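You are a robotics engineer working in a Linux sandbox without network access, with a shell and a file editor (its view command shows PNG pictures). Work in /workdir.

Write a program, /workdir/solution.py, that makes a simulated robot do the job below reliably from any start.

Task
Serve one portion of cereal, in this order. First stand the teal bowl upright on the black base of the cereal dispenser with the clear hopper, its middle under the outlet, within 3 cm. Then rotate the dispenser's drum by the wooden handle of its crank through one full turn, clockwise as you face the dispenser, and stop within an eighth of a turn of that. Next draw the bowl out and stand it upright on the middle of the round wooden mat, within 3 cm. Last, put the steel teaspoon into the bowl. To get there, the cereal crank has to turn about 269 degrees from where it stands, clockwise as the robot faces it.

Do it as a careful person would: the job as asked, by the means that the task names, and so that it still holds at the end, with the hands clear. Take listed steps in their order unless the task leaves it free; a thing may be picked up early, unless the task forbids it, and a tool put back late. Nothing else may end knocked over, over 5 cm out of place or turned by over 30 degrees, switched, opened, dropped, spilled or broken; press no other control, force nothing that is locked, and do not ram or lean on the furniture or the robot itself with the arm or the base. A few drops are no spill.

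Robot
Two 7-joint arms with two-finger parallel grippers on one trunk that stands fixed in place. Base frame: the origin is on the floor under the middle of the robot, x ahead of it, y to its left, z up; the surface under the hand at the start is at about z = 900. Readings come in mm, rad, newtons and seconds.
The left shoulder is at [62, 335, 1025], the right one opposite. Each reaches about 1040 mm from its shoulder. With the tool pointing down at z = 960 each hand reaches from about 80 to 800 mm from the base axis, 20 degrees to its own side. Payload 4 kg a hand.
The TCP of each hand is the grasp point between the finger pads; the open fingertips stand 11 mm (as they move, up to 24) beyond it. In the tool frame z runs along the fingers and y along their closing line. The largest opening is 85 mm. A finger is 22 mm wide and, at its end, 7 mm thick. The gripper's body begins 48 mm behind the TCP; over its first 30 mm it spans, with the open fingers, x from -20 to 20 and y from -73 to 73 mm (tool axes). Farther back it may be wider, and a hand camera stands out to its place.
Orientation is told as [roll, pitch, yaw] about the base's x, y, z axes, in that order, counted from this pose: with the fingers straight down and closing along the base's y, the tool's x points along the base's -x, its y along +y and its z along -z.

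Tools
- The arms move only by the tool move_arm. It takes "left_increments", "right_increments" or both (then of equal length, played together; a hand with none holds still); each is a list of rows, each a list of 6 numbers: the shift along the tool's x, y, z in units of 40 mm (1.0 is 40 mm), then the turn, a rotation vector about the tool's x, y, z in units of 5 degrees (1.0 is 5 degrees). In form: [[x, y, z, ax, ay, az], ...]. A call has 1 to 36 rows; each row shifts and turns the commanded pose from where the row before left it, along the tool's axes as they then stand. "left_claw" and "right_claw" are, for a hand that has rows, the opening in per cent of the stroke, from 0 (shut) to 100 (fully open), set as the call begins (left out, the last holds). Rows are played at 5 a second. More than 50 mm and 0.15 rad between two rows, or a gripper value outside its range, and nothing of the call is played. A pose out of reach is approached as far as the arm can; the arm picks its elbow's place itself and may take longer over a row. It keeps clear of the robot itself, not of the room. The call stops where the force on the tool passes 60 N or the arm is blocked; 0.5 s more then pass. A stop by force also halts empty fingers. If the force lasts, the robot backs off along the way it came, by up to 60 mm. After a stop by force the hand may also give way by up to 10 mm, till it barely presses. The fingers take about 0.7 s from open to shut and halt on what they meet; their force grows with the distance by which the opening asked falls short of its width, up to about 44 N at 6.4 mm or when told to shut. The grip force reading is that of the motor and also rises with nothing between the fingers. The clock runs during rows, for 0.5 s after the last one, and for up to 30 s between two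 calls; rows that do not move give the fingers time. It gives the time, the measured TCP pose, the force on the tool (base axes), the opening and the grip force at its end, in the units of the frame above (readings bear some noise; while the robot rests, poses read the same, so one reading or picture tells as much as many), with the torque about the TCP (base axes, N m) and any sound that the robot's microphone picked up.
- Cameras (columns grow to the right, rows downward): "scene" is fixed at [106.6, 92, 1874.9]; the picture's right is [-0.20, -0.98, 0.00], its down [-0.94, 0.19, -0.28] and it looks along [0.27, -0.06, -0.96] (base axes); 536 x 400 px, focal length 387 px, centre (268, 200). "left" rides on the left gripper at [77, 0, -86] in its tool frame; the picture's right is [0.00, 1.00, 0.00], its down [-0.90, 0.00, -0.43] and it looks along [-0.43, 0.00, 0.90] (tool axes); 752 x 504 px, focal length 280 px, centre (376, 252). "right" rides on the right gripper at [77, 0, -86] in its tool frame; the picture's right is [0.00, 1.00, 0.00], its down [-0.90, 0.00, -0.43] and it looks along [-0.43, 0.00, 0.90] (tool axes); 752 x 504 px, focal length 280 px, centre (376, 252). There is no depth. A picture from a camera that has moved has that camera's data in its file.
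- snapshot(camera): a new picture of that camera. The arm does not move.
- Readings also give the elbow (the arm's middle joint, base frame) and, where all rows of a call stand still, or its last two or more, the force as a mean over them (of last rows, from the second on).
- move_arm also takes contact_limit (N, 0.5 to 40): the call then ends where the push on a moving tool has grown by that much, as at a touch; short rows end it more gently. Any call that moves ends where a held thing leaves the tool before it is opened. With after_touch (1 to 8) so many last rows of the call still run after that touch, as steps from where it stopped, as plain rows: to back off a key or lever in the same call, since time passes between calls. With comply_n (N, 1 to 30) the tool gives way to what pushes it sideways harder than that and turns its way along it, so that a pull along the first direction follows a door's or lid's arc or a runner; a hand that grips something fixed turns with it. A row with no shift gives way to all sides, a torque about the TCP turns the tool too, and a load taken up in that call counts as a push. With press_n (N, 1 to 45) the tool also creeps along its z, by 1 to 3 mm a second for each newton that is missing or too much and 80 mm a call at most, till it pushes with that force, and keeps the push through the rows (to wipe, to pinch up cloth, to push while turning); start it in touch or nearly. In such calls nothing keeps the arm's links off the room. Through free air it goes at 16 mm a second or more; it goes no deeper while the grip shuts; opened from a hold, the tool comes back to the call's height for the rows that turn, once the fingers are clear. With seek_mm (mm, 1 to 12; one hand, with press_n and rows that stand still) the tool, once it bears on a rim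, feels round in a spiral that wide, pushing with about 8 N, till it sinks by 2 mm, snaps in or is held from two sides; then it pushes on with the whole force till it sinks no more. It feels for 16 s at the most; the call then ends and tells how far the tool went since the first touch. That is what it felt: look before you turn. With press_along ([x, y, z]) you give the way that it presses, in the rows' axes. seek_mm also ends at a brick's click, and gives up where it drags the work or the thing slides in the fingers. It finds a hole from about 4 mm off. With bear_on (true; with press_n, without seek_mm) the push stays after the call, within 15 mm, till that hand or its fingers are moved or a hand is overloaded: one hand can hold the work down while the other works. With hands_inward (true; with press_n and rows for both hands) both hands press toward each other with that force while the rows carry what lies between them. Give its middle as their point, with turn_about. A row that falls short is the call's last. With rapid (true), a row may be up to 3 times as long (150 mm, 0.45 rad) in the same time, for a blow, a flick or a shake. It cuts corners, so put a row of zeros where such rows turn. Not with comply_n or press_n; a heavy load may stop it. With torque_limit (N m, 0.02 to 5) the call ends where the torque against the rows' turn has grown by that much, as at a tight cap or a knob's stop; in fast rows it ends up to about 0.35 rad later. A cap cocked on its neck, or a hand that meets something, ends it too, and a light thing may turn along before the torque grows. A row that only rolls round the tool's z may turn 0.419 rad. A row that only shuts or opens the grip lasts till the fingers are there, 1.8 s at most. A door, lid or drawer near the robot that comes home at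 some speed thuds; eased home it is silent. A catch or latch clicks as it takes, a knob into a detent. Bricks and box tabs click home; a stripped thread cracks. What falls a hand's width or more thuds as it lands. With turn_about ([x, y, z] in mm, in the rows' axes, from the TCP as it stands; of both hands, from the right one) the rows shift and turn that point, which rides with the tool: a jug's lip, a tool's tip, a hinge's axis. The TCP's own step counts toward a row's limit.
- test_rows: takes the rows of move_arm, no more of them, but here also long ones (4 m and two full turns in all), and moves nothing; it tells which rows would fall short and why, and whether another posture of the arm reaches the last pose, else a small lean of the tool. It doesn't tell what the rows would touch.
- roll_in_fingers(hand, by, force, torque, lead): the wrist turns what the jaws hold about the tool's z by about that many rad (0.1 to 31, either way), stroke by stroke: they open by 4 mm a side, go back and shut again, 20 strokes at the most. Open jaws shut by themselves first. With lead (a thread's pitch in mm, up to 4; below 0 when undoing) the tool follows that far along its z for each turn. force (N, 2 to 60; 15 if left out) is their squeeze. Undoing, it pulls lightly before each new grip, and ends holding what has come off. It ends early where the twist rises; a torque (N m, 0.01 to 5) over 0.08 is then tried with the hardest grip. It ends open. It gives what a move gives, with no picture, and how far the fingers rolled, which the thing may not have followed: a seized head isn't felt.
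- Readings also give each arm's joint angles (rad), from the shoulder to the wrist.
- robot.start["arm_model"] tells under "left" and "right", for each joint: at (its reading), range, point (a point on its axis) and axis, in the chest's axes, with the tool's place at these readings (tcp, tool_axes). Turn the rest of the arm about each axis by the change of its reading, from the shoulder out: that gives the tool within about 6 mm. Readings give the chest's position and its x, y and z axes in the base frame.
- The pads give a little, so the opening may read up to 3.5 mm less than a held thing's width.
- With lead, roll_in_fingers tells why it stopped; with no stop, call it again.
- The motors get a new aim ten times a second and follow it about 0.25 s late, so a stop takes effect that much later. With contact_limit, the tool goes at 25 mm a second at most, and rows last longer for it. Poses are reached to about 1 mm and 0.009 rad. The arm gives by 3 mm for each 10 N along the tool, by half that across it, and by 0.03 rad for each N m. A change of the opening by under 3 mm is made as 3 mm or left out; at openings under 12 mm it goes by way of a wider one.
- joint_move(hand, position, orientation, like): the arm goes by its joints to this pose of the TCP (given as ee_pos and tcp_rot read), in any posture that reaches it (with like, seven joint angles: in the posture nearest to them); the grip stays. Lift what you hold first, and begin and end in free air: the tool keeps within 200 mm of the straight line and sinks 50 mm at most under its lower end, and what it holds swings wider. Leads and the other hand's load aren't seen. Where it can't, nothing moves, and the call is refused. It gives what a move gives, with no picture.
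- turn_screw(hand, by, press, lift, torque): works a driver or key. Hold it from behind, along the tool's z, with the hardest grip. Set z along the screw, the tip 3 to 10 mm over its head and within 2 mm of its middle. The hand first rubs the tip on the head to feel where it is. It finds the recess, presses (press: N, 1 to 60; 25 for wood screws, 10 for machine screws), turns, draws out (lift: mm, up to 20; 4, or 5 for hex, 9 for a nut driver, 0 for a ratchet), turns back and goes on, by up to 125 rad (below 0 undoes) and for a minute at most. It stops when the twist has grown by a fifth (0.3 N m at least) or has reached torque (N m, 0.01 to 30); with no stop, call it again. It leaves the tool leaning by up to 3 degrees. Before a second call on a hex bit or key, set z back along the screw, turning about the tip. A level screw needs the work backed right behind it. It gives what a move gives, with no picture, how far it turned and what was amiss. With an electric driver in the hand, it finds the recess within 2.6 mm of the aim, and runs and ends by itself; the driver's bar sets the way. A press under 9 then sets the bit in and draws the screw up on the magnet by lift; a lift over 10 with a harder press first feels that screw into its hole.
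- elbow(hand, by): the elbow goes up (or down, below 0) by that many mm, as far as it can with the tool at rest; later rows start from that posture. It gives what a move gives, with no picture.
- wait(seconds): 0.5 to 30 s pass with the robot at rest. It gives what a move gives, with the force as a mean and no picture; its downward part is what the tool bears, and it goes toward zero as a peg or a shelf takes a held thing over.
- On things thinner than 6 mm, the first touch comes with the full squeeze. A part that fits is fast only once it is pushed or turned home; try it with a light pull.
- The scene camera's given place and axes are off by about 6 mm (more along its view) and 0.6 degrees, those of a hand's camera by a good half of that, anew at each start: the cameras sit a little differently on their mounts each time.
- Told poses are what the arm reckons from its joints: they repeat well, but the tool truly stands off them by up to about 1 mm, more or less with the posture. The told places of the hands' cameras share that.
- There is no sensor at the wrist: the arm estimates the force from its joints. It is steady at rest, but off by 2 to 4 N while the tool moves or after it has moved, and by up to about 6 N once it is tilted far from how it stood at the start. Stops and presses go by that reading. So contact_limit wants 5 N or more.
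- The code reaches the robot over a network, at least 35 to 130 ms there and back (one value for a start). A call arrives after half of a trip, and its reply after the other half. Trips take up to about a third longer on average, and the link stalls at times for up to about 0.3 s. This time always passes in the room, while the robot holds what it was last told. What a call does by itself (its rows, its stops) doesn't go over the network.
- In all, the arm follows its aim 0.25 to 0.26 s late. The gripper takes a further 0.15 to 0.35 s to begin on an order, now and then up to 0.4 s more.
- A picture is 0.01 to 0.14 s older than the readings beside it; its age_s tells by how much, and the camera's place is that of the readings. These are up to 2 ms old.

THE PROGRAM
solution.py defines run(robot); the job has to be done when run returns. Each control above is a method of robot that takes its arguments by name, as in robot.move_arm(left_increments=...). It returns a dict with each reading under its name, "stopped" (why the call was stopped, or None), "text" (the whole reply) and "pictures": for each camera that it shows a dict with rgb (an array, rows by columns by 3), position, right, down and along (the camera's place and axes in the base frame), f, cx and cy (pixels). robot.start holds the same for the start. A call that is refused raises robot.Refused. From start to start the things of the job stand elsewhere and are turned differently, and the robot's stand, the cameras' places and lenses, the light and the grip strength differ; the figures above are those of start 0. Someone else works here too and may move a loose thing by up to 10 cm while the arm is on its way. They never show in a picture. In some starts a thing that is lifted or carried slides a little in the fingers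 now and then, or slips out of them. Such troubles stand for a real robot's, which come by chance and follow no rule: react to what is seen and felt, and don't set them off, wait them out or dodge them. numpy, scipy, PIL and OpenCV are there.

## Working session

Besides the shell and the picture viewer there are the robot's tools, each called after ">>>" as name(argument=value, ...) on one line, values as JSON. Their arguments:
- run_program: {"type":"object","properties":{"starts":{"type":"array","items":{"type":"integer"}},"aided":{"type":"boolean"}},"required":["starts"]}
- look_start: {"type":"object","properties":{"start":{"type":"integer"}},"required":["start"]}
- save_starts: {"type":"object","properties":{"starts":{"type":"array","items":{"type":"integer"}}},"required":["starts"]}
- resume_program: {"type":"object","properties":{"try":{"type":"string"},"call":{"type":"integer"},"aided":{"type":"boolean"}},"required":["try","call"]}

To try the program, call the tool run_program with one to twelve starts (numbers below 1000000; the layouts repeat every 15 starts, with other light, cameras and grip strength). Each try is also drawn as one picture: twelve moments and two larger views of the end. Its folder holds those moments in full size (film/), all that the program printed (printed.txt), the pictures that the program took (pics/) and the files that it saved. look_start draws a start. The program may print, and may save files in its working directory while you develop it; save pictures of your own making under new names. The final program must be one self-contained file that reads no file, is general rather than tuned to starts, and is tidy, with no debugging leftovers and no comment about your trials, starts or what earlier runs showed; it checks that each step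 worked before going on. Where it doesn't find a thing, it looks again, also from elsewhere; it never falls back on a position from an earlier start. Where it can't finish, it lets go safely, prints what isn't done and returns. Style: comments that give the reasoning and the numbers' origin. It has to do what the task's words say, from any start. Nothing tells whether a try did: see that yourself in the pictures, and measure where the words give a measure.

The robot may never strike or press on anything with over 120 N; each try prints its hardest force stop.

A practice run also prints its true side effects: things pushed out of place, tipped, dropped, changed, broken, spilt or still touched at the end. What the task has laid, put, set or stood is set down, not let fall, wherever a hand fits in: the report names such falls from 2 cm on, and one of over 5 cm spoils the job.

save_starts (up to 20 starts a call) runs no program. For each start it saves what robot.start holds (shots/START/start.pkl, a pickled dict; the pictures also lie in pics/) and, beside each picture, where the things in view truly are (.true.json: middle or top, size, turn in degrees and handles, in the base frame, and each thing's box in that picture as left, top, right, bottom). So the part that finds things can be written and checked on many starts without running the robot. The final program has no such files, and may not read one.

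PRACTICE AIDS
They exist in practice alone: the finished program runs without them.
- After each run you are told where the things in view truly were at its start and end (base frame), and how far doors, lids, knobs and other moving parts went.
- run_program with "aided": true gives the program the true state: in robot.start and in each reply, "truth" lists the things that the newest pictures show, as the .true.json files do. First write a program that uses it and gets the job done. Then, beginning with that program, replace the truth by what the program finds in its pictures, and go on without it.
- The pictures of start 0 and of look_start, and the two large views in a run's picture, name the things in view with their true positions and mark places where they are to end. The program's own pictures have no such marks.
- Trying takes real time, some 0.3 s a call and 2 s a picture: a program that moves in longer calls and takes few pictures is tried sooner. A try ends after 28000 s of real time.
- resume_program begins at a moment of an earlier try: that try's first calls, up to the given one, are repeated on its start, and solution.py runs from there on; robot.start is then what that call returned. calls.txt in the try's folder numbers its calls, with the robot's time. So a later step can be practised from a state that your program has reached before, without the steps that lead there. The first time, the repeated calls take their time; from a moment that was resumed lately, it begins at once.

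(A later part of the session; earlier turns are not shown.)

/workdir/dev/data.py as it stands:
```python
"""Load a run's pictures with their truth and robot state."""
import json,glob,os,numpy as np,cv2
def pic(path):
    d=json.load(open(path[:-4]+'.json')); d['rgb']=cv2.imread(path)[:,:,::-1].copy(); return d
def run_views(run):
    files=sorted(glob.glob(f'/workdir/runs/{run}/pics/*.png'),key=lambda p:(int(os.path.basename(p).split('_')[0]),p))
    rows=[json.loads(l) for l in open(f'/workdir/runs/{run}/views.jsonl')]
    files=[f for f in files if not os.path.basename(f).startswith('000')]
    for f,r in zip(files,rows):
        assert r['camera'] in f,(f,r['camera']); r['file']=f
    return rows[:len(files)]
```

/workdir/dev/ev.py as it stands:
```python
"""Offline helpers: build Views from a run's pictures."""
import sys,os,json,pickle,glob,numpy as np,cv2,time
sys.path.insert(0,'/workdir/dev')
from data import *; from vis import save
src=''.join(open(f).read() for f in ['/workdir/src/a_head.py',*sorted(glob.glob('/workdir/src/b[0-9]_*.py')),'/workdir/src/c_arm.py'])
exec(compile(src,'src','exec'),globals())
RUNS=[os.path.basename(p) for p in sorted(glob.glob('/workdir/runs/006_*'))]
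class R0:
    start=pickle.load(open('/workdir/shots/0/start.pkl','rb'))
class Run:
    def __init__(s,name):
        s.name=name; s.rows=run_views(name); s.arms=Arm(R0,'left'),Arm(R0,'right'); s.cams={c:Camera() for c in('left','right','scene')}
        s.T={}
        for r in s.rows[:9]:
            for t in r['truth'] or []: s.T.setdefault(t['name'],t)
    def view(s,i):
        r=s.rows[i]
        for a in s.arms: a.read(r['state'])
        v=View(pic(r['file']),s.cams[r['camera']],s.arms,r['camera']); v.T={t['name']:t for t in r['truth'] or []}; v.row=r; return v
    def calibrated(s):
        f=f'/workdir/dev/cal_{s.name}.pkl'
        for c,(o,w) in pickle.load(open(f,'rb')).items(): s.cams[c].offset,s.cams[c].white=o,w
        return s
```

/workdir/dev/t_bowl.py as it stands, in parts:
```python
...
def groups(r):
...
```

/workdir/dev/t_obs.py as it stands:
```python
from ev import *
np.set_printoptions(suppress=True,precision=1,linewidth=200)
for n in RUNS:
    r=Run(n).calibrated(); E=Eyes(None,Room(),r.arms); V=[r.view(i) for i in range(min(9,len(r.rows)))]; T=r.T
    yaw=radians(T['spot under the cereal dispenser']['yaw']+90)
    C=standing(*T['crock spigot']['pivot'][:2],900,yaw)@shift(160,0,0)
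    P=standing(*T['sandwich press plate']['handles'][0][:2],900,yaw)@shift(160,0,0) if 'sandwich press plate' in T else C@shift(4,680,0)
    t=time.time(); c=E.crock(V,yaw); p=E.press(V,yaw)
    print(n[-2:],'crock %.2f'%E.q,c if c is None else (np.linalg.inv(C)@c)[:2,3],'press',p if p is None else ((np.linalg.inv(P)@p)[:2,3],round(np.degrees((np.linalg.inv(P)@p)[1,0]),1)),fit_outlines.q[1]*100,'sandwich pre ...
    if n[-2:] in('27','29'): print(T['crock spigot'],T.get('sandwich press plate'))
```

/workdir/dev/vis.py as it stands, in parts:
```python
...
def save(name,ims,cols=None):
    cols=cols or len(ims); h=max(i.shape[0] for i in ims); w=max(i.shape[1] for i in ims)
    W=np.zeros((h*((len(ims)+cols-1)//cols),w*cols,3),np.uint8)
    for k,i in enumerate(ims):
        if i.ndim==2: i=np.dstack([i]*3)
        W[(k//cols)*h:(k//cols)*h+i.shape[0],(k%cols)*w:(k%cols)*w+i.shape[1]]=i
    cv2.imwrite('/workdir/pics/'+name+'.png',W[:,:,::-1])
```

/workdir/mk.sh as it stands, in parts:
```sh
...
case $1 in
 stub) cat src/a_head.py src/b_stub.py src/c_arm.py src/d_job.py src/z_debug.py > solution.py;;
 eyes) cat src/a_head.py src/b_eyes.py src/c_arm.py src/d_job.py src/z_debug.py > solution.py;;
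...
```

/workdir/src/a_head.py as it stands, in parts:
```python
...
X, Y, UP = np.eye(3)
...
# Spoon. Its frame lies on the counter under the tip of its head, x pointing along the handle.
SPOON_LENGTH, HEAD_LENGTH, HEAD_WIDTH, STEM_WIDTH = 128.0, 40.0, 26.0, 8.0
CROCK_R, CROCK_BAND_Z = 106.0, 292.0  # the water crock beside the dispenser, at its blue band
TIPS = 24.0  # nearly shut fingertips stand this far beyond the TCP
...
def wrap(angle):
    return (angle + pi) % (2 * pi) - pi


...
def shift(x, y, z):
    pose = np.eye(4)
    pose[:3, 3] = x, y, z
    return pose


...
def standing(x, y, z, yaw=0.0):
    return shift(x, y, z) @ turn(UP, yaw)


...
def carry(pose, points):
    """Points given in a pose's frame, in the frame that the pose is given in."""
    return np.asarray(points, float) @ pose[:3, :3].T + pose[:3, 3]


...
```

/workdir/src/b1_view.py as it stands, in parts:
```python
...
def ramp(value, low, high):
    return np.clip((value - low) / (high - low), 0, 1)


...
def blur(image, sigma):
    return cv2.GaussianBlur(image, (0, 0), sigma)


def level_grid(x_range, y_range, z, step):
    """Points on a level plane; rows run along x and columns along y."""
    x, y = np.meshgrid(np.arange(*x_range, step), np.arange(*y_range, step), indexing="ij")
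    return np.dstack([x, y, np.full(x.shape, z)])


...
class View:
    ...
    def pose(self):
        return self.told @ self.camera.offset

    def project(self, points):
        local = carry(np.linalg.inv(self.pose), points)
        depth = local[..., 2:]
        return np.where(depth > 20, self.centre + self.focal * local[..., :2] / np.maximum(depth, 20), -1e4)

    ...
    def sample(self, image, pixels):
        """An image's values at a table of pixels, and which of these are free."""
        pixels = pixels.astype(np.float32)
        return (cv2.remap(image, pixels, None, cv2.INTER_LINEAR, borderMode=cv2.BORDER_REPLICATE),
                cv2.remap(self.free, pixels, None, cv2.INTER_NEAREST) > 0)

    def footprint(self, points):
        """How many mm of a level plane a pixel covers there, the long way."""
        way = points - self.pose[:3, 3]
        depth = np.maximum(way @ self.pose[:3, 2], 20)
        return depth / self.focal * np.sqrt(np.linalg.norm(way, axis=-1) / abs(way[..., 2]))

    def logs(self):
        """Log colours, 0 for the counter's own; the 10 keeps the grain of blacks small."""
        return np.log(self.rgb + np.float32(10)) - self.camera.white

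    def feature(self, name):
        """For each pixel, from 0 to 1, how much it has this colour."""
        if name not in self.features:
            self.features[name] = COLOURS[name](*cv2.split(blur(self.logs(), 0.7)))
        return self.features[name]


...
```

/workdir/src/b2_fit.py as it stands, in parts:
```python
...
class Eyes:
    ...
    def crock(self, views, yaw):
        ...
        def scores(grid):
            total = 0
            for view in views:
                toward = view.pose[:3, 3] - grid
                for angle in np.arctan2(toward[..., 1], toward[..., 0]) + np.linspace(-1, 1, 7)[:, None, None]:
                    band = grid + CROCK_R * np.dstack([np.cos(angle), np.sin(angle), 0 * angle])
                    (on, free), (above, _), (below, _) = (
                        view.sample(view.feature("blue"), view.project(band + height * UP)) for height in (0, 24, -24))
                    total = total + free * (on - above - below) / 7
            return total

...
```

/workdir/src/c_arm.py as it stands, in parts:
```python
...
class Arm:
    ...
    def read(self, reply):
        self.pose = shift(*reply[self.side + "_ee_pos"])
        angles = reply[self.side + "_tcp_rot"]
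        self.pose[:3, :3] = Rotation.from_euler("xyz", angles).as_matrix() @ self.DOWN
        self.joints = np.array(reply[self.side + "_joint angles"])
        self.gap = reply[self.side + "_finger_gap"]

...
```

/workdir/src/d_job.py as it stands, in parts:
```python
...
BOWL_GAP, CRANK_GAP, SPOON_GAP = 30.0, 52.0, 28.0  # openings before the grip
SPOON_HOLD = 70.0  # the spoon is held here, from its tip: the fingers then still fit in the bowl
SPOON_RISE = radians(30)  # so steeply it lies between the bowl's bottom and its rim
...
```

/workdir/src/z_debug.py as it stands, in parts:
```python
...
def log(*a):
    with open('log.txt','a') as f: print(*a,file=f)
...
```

View /workdir/pics/m.png

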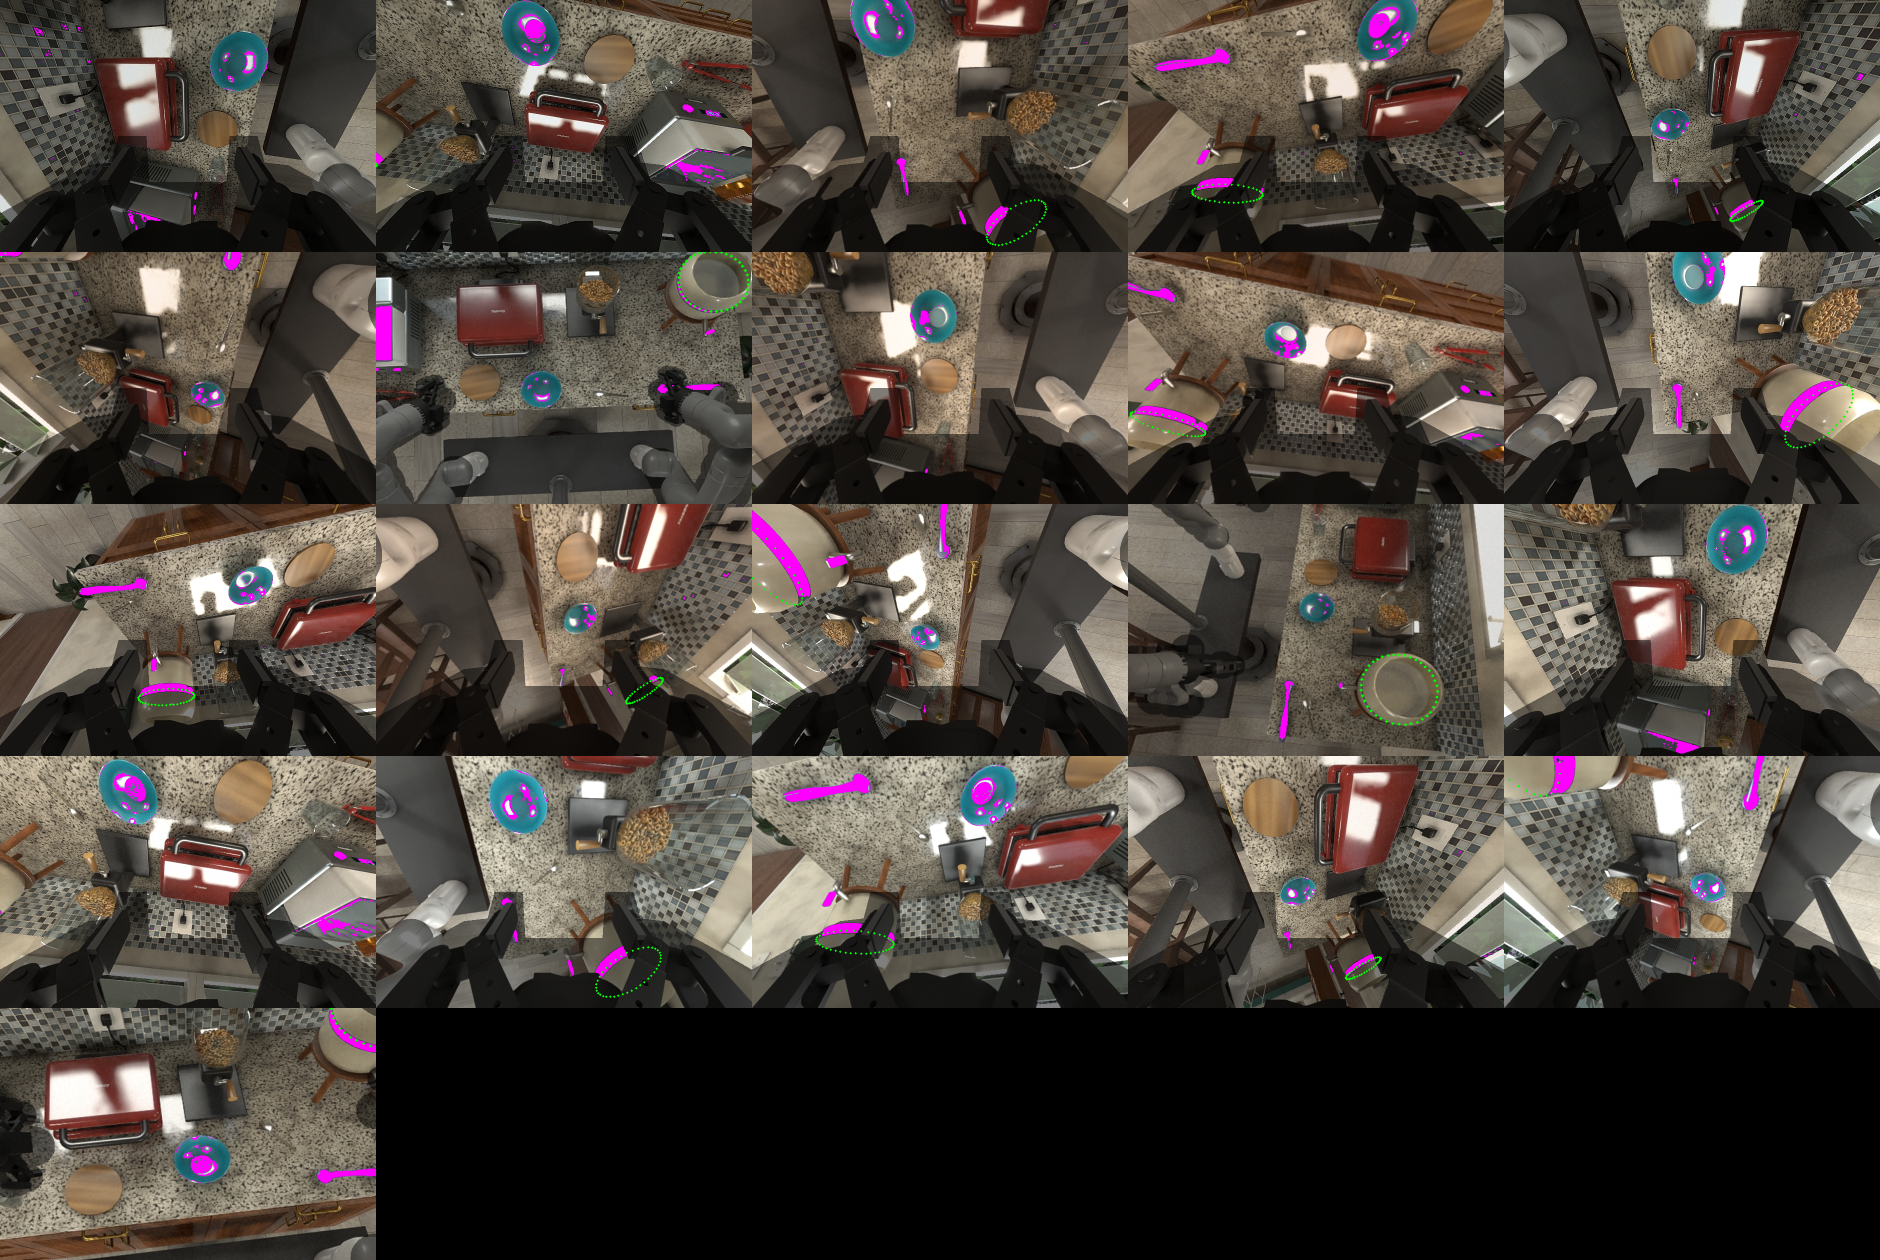

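```bash
cd /workdir; python3 - <<'E'
s=open('src/b2_fit.py').read()
s=s.replace("""                    (on, free), (above, _), (below, _) = (
                        view.sample(view.feature("blue"), view.project(band + height * UP)) for height in (0, 24, -24))
                    total = total + free * (on - above - below) / 7
""","""                    # Nothing on the robot is blue, so even the parts of a picture near it count.
                    for height, weight in ((-9, 1), (9, 1), (-22, -1), (22, -1)):
                        total = total + weight / 14 * view.sample(view.feature("blue"), view.project(band + height * UP))[0]
""")
open('src/b2_fit.py','w').write(s)
s=open('src/b1_view.py').read()
s=s.replace(", borderMode=cv2.BORDER_REPLICATE)",")")
open('src/b1_view.py','w').write(s)
E
cd dev; sed -i "/n\[-2:\] in('27'/d; s/shift(4,680,0)/shift(-27,680,0)/" t_obs.py; python3 t_obs.py | cut -c1-40; sed -i 's/min(9,/min(7,/' t_obs.py;  python3 t_obs.py | cut -c1-90
```

```text
16 crock 3.57 [-5.  3.] press (array([1.
17 crock 2.77 [-1.  5.] press (array([0.
18 crock 2.83 [-1.  1.] press (array([ 3
20 crock 2.71 [-3.  5.] press (array([-0
21 crock 3.42 [-8.  -2.1] press (array([
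22 crock 1.52 [-3.  5.] press (array([ 0
23 crock 2.17 [-1. 11.] press (array([ 0
24 crock 2.55 [-13.   7.] press (array([
25 crock 2.23 [-5.  7.] press (array([ 0
26 crock 2.78 [-5. -1.] press (array([4.
27 crock 1.59 [-33.   9.] press (array([
29 crock 3.16 [-11.   5.] press (array([
16 crock 3.21 [-5.  3.] press (array([1.6, 0.4]), np.float64(-0.1)) [84.4] True [ 580. -30
17 crock 2.45 [1. 5.] press (array([0.3, 0.7]), np.float64(0.2)) [77.7] True [ 680. -400.]
18 crock 2.41 [-1.  1.] press (array([ 4.1, -0.1]), np.float64(-0.3)) [73.2] True [ 730. -
20 crock 2.46 [-3.  5.] press (array([-0.4, -0.3]), np.float64(0.0)) [88.7] True [ 580. -4
21 crock 2.99 [-8.  -2.1] press (array([0.6, 0.9]), np.float64(-0.1)) [74.8] False [ 622.1
22 crock 1.52 [-3.  5.] press (array([ 0.9, -0.1]), np.float64(0.1)) [83.5] True [ 680. -5
23 crock 1.87 [-1. 11.] press (array([0.3, 0. ]), np.float64(0.3)) [75.5] True [ 630. -450
24 crock 2.20 [-13.   7.] press (array([-0. , -0.1]), np.float64(-0.2)) [78.] True [ 680. 
25 crock 2.00 [-5.  7.] press (array([ 0.5, -0.3]), np.float64(-0.2)) [73.8] True [ 630. -
26 crock 2.32 [-3.  1.] press (array([4.1, 0.7]), np.float64(-0.4)) [76.1] True [ 730. -45
27 crock 1.59 [-33.   9.] press (array([2.2, 0.8]), np.float64(-0.1)) [71.7] False [ 780. 
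29 crock 3.16 [-11.   5.] press (array([1.2, 0.4]), np.float64(0.2)) [75.9] False [ 780. -
```

```bash
cd /workdir/dev; cat > t_x.py <<'E'
from ev import *
np.set_printoptions(suppress=True,precision=2,linewidth=200)
tot=0;cnt=0
Rs=np.arange(96,122,2.); Zs=np.arange(266,324,3.)
for n in RUNS:
    r=Run(n).calibrated(); V=[r.view(i) for i in range(7)]; T=r.T
    yaw=radians(T['spot under the cereal dispenser']['yaw']+90)
    C=standing(*T['crock spigot']['pivot'][:2],900,yaw)@shift(160,0,0)
    for v in V:
        d=v.pose[:3,3]-C[:3,3]
        for a in math.atan2(d[1],d[0])+np.linspace(-1,1,7):
            P=C[:3,3]+Rs[:,None,None]*np.array([cos(a),sin(a),0])+Zs[None,:,None]*UP
            val,f=v.sample(v.feature('blue'),v.project(P))
            if f.all() and val.max()>.5: tot=tot+val;cnt+=1
print(Zs.astype(int)); 
for R,row in zip(Rs,tot/cnt): print(R,np.int32(row*100))
E
python3 t_x.py
```

```text
[266 269 272 275 278 281 284 287 290 293 296 299 302 305 308 311 314 317 320 323]
96.0 [75 86 90 86 81 73 59 48 39 27  8  0  0  0  0  0  0  0  0  0]
98.0 [68 86 94 92 88 82 74 59 46 34 15  0  0  0  0  0  0  0  0  0]
100.0 [50 77 93 95 93 90 84 75 59 44 22  1  0  0  0  0  0  0  0  0]
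102.0 [22 53 84 94 94 93 91 86 77 60 37  5  0  0  0  0  0  0  0  0]
104.0 [ 2 21 62 84 90 92 91 90 86 79 60 18  0  0  0  0  0  0  0  0]
106.0 [ 0  1 27 64 78 84 87 89 89 86 79 47  8  1  0  0  0  0  0  0]
108.0 [ 0  0  6 39 60 71 77 81 84 84 83 72 31  9  2  0  0  0  0  0]
110.0 [ 0  0  0 20 41 54 64 71 75 77 78 75 53 24 11  4  1  0  0  0]
112.0 [ 0  0  0 11 29 40 50 59 66 70 73 73 61 41 25 12  5  2  1  0]
114.0 [ 0  0  0  5 21 31 37 46 55 62 67 69 62 50 36 26 14  7  3  1]
116.0 [ 0  0  0  2 16 24 33 37 44 53 59 63 61 52 44 33 26 16  9  4]
118.0 [ 0  0  0  0 11 19 25 33 37 43 51 56 58 51 46 39 33 27 18 11]
120.0 [ 0  0  0  0  7 17 21 27 33 37 43 49 52 47 43 40 34 31 27 19]
```

```bash
cd /workdir; sed -i 's/CROCK_R, CROCK_BAND_Z = 106.0, 292.0/CROCK_R, CROCK_BAND_Z = 105.0, 286.0/' src/a_head.py; sed -i 's/((-9, 1), (9, 1), (-22, -1), (22, -1))/((-8, 1), (8, 1), (-19, -1), (19, -1))/' src/b2_fit.py; cd dev; python3 t_obs.py | cut -c1-26 | tr '\n' ' '; cat > t_x.py <<'E'
from ev import *
ims=[]
for n in RUNS:
    r=Run(n).calibrated()
    idx=[i for i,x in enumerate(r.rows) if 'run spoon_into' in x['who']][:5]
    for i in [2,3]+(idx or [4,5,6,0,1]):
        v=r.view(i); t=v.T.get('teaspoon') or r.T['teaspoon']
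        S=standing(*t['centre'][:2],903,radians(t['yaw']+180))@shift(-64,0,0)
        a,f=v.sample(v.rgb,v.project(carry(S,level_grid((-15,145),(-35,35),0,.62)))); a[~f]//=3
        ims.append((255*(a.transpose(1,0,2)/255.)**.8).astype(np.uint8))
save('m',ims,7)
E
python3 t_x.py
```

```text
16 crock 4.24 [1. 1.] pres 17 crock 3.27 [3. 3.] pres 18 crock 3.21 [ 1. -1.] pr 20 crock 3.52 [1. 1.] pres 21 crock 4.07 [-0.9 -0.7]  22 crock 2.25 [3. 1.] pres 23 crock 2.74 [3. 5.] pres 24 crock 3.09 [-1.  1.] pr 25 crock 2.72 [1. 1.] pres 26 crock 3.01 [-3. -3.] pr 27 crock 2.40 [ 1. -1.] pr 29 crock 3.68 [-1. -1.] pr 
```

View /workdir/pics/m.png

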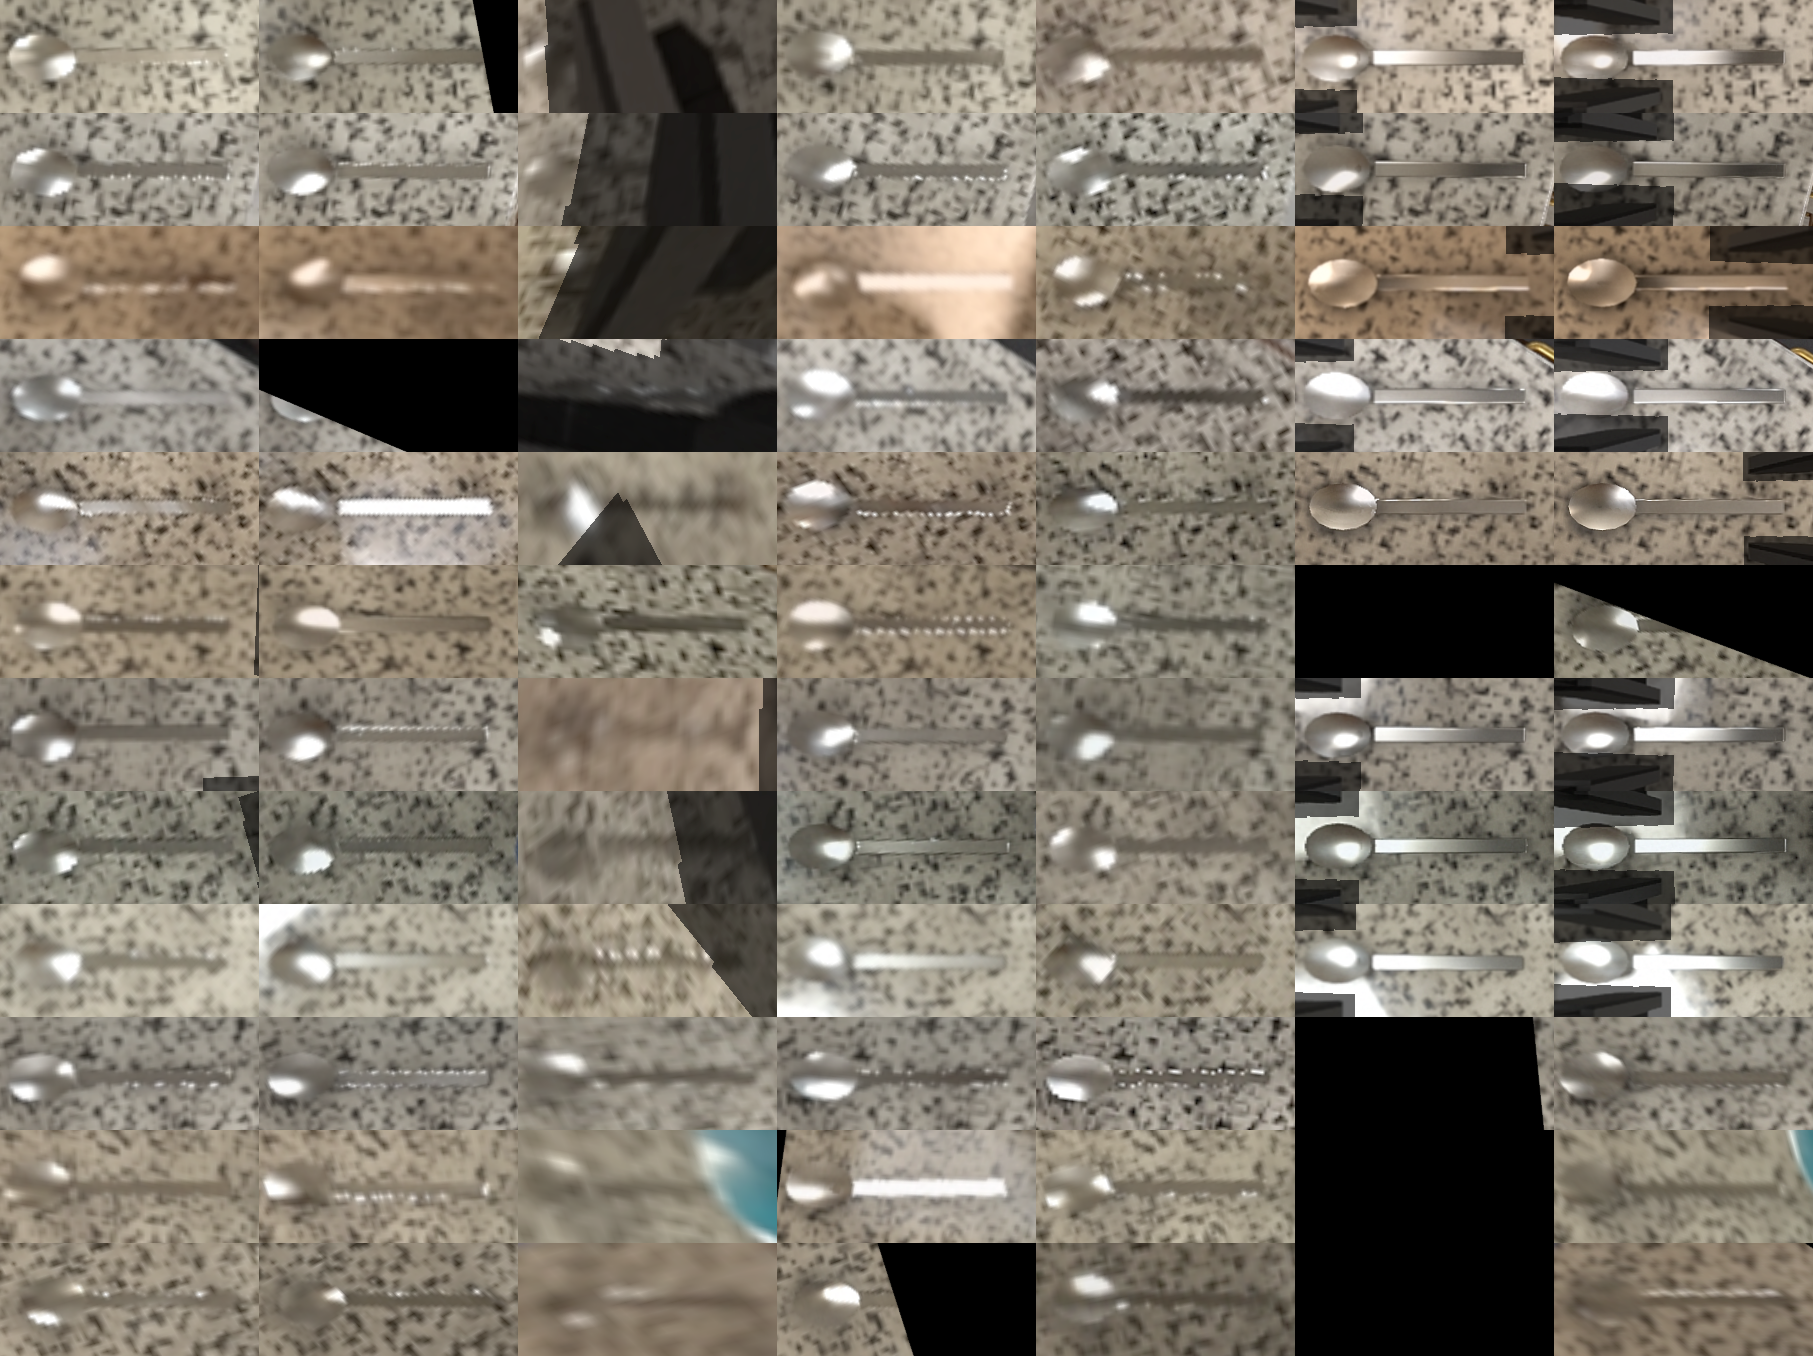

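```bash
cd /workdir; python3 - <<'E'
s=open('src/a_head.py').read()
s=s.replace("SPOON_LENGTH, HEAD_LENGTH, HEAD_WIDTH, STEM_WIDTH = 128.0, 40.0, 26.0, 8.0","SPOON_LENGTH, HEAD_LENGTH, HEAD_WIDTH, STEM_WIDTH = 136.0, 43.0, 29.0, 9.5")
open('src/a_head.py','w').write(s)
s=open('src/d_job.py').read()
s=s.replace("SPOON_HOLD = 70.0","SPOON_HOLD = 80.0")
open('src/d_job.py','w').write(s)
s=open('src/b_stub.py').read()
s=s.replace("shift(-64,0,0)","shift(-74,0,0)")
open('src/b_stub.py','w').write(s)
E
cd dev; cat > t_spoon.py <<'E'
from ev import *
from t_bowl import groups
np.set_printoptions(suppress=True,precision=2,linewidth=200)
def maps(views,grid,step):
    sp=lev=sh=col=cnt=0
    D=lambda mm: cv2.getStructuringElement(cv2.MORPH_ELLIPSE,(int(mm/step)|1,)*2)
    for v in views:
        L,free=v.sample(v.logs(),v.project(grid)); L=blur(L,0.7)
        g=L.mean(2); free=cv2.erode(free.astype(np.uint8),D(9)).astype(np.float32)
        w=free/np.maximum(v.footprint(grid),1.2).astype(np.float32)**2
        plain=ramp(np.abs(blur(L-g[...,None],1.5/step)).max(2),.14,.07)
        s=np.minimum(cv2.morphologyEx(g,cv2.MORPH_BLACKHAT,D(7.5)),.3)
        h=np.minimum(cv2.morphologyEx(cv2.morphologyEx(g,cv2.MORPH_CLOSE,D(7.5)),cv2.MORPH_TOPHAT,D(30)),.6)
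        sp=sp+w*s*plain; sh=sh+w*h*plain; col=col+w*(1-plain); cnt=cnt+w
    c=cnt+1e-3
    return sp/c,sh/c,col/c,(cnt>0).astype(np.float32)
def kernels(yaw,step):
    r=np.arange(-int(100/step),int(100/step)+1)*step; a,b=np.meshgrid(r,r,indexing='ij')
    x=a*cos(yaw)+b*sin(yaw)+68; y=b*cos(yaw)-a*sin(yaw)
    head=(np.hypot((x-21.5)/21.5,y/14.5)-1)*17; stem=np.maximum(abs(y)-4.75,np.maximum(43-x,x-136)); d=np.minimum(head,stem)
    soft=lambda t: np.clip(t/step+.5,0,1)
    ringm=soft(d-2.5)*soft(14-d)
    K=[soft(-stem-2),soft(-head-2),ringm*(y>0)*(x>40),ringm*(y<0)*(x>40),ringm*(x<=40)]
    return [(k/k.sum()).astype(np.float32) for k in K]
def terms(M,yaw,step):
    sp,sh,col,seen=M; st,hd,l,r,hr=kernels(yaw,step); F=lambda im,k: cv2.filter2D(im,-1,k,borderType=cv2.BORDER_CONSTANT)
    e=0.006; fl=np.minimum(F(sp,l),F(sp,r))
    return np.array([np.log((fl+e)/(F(sp,st)+e)),np.log((F(sp,hr)+e)/(F(sp,hd)+e)),F(sh,hd-hr),F(col+1-seen,st),F(col+1-seen,hd),fl])
W=np.array([1,.5,5,-3,-2,0])
def search(views,grid,step,yaws):
    M=maps(views,grid,step); best=np.full(grid.shape[:2],-9.); by=np.zeros(best.shape); bt=np.zeros((6,)+best.shape)
    for yaw in yaws:
        T=terms(M,yaw,step); s=np.tensordot(W,T,1); m=s>best; best[m]=s[m]; by[m]=yaw; bt[:,m]=T[:,m]
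    return M,best,by,bt
if __name__=='__main__':
  ims=[]
  for n in (sys.argv[1:] or RUNS):
    r=Run(n).calibrated(); G=[('survey',list(range(7))),('rest',[4,5,6])]
    G+=[('end',ids) for w,ids in groups(r) if w=='spoon_into_bowl' and len(ids)==3][:1]
    for w,ids in G:
        V=[r.view(i) for i in ids]; t=V[-1].T.get('teaspoon') or r.T['teaspoon']; step=1.5
        S=standing(*t['centre'][:2],903,radians(t['yaw']+180))@shift(-6,0,0); grid=level_grid((150,850),(-600,400),903,step); t0=time.time()
        M,best,by,bt=search(V,grid,step,np.radians(range(0,360,6)))
        near=np.linalg.norm(grid-S[:3,3],axis=2)<45; o=[]
        for m in (near,~near):
            i=np.unravel_index(np.where(m,best,-9).argmax(),best.shape); o.append((best[i],carry(np.linalg.inv(S),grid[i])[:2].round(),np.degrees(wrap(by[i]-radians(t['yaw']+180))).round(),bt[:,i[0],i[1]]))
        print(n[-2:],w,'%.2f'%o[0][0],*o[0][1:],'| %.2f'%o[1][0],o[1][1],o[1][3],'%.0fs'%(time.time()-t0))
        if w=='rest' and len(ims)<6: ims.append(np.clip(np.dstack([M[0]*2000,M[1]*600,M[2]*200]),0,255).astype(np.uint8)[::-1,::-1])
  save('m',ims,3)
E
timeout 570 python3 t_spoon.py
```

```text
16 survey 1.33 [-3.  2.] -1.0 [0.17 1.1  0.13 0.   0.02 0.04] | 1.77 [-50. 382.] [ 0.6   0.32  0.22  0.03 -0.    0.04] 6s
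16 rest 1.54 [ 6. -6.] -1.0 [0.48 0.87 0.13 0.   0.02 0.04] | 2.87 [127. 389.] [0.57 0.94 0.43 0.03 0.11 0.02] 6s
16 end 1.75 [ 6. -6.] -1.0 [ 0.66  0.93  0.14 -0.    0.04  0.04] | 3.14 [127. 391.] [0.62 0.99 0.44 0.02 0.06 0.02] 6s
17 survey 1.21 [43. -4.] -58.0 [1.08 0.02 0.03 0.   0.   0.08] | 1.72 [ 294. -470.] [0.38 0.85 0.27 0.06 0.12 0.01] 7s
17 rest 1.29 [ 3. -4.] -4.0 [0.39 1.11 0.07 0.   0.   0.06] | 2.45 [ 294. -470.] [0.49 0.99 0.38 0.09 0.08 0.01] 6s
17 end 1.43 [ 3. -4.] -4.0 [0.38 1.17 0.1  0.   0.   0.07] | 2.48 [ 294. -470.] [0.55 0.92 0.37 0.08 0.08 0.01] 6s
18 survey 0.87 [-44.  -5.] 44.0 [0.61 0.82 0.02 0.08 0.   0.04] | 1.58 [-345. -108.] [0.74 0.57 0.12 0.01 0.   0.01] 7s
18 rest 0.96 [-44.  -5.] 44.0 [0.63 0.8  0.02 0.06 0.   0.04] | 2.05 [-495.  296.] [0.9  0.52 0.21 0.03 0.04 0.02] 6s
18 end 1.04 [-31.   5.] 50.0 [0.84 0.3  0.02 0.02 0.   0.04] | 2.27 [-345. -108.] [ 0.96  0.8   0.18  0.   -0.    0.02] 6s
20 survey 1.23 [ -3. -24.] -28.0 [0.23 0.7  0.14 0.01 0.   0.04] | 2.05 [-331.  193.] [1.17 1.4  0.04 0.   0.01 0.02] 6s
20 rest 1.51 [ 2. -6.] 2.0 [ 0.69  0.52  0.11 -0.    0.    0.05] | 3.46 [-513. -111.] [ 1.97  0.58  0.24  0.01 -0.    0.05] 6s
20 end 1.54 [ 2. -6.] 2.0 [0.76 0.63 0.09 0.   0.   0.06] | 3.58 [-513. -111.] [1.96 0.75 0.25 0.01 0.   0.05] 6s
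21 survey 0.87 [ 19. -35.] 101.0 [0.44 0.34 0.09 0.05 0.   0.06] | 1.49 [  43. -459.] [1.17 0.15 0.05 0.   0.   0.02] 7s
21 rest 1.21 [ 1. 30.] -67.0 [0.66 0.31 0.08 0.   0.01 0.07] | 2.23 [  89. -458.] [1.22 0.61 0.14 0.   0.   0.02] 6s
21 end 1.12 [ 1. 30.] -67.0 [0.62 0.3  0.08 0.   0.02 0.08] | 2.37 [120. 293.] [ 0.85  1.22  0.22 -0.    0.09  0.02] 6s
22 survey 1.15 [-4. 38.] 5.0 [ 1.02 -0.03  0.03  0.    0.    0.07] | 2.08 [  43. -105.] [0.84 0.75 0.19 0.   0.04 0.02] 7s
22 rest 1.17 [-21.  11.] 179.0 [0.85 0.1  0.06 0.   0.   0.05] | 2.80 [  43. -105.] [0.95 0.96 0.27 0.   0.   0.03] 6s
23 survey 1.81 [-0.  9.] 6.0 [ 0.61  0.89  0.16 -0.    0.02  0.05] | 1.68 [-84.  17.] [0.5  0.58 0.19 0.   0.02 0.04] 6s
23 rest 1.80 [-0. 11.] 12.0 [0.48 1.12 0.15 0.   0.   0.05] | 1.84 [-309.  111.] [0.03 1.2  0.26 0.01 0.03 0.  ] 6s
23 end 1.80 [-0. 11.] 12.0 [0.44 1.15 0.16 0.   0.01 0.05] | 2.06 [-384.  105.] [0.71 0.15 0.26 0.   0.   0.03] 6s
24 survey 1.50 [2. 2.] -3.0 [0.75 0.69 0.09 0.   0.01 0.06] | 2.12 [ 122. -558.] [0.88 0.58 0.22 0.03 0.04 0.02] 6s
24 rest 1.79 [0. 0.] -3.0 [0.86 0.81 0.11 0.   0.01 0.06] | 2.68 [ 124. -554.] [0.96 0.8  0.3  0.04 0.03 0.02] 6s
24 end 1.71 [0. 0.] -3.0 [0.76 0.85 0.11 0.   0.01 0.06] | 2.71 [ 124. -554.] [0.95 0.84 0.3  0.03 0.04 0.02] 6s
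25 survey 1.33 [14.  5.] 6.0 [0.65 0.31 0.13 0.   0.06 0.05] | 1.72 [175. 252.] [ 1.33  0.54  0.03 -0.    0.    0.05] 6s
25 rest 1.39 [5. 1.] 0.0 [0.77 0.46 0.11 0.01 0.06 0.04] | 2.13 [-298. -335.] [1.75 0.75 0.16 0.21 0.08 0.04] 7s
25 end 1.41 [-2.  0.] 0.0 [0.93 0.61 0.06 0.   0.05 0.04] | 1.79 [-297. -334.] [1.72 0.68 0.15 0.26 0.11 0.04] 6s
26 survey 1.57 [-2. -8.] -13.0 [ 0.34  0.89  0.16 -0.    0.    0.05] | 1.81 [-29. 161.] [0.83 0.74 0.13 0.01 0.   0.02] 6s
26 rest 1.90 [5. 9.] 5.0 [ 0.54  0.8   0.19 -0.    0.01  0.07] | 2.37 [-30. 162.] [ 1.01  0.91  0.18  0.   -0.    0.03] 6s
27 survey 0.95 [-27.  27.] 50.0 [ 0.52  0.72  0.02 -0.    0.02  0.06] | 1.72 [504. 385.] [0.89 0.54 0.12 0.   0.03 0.01] 6s
27 rest 1.19 [-23.  32.] 50.0 [0.62 0.71 0.06 0.   0.04 0.06] | 2.62 [592.  32.] [ 0.89  1.43  0.2  -0.    0.    0.02] 6s
29 survey 1.34 [7. 5.] 1.0 [0.67 0.81 0.06 0.   0.03 0.05] | 2.00 [-679. -119.] [0.96 0.69 0.14 0.01 0.   0.02] 6s
29 rest 1.63 [7. 5.] 1.0 [0.75 0.95 0.1  0.   0.05 0.04] | 2.64 [-270. -245.] [1.16 0.67 0.25 0.02 0.02 0.03] 6s
```

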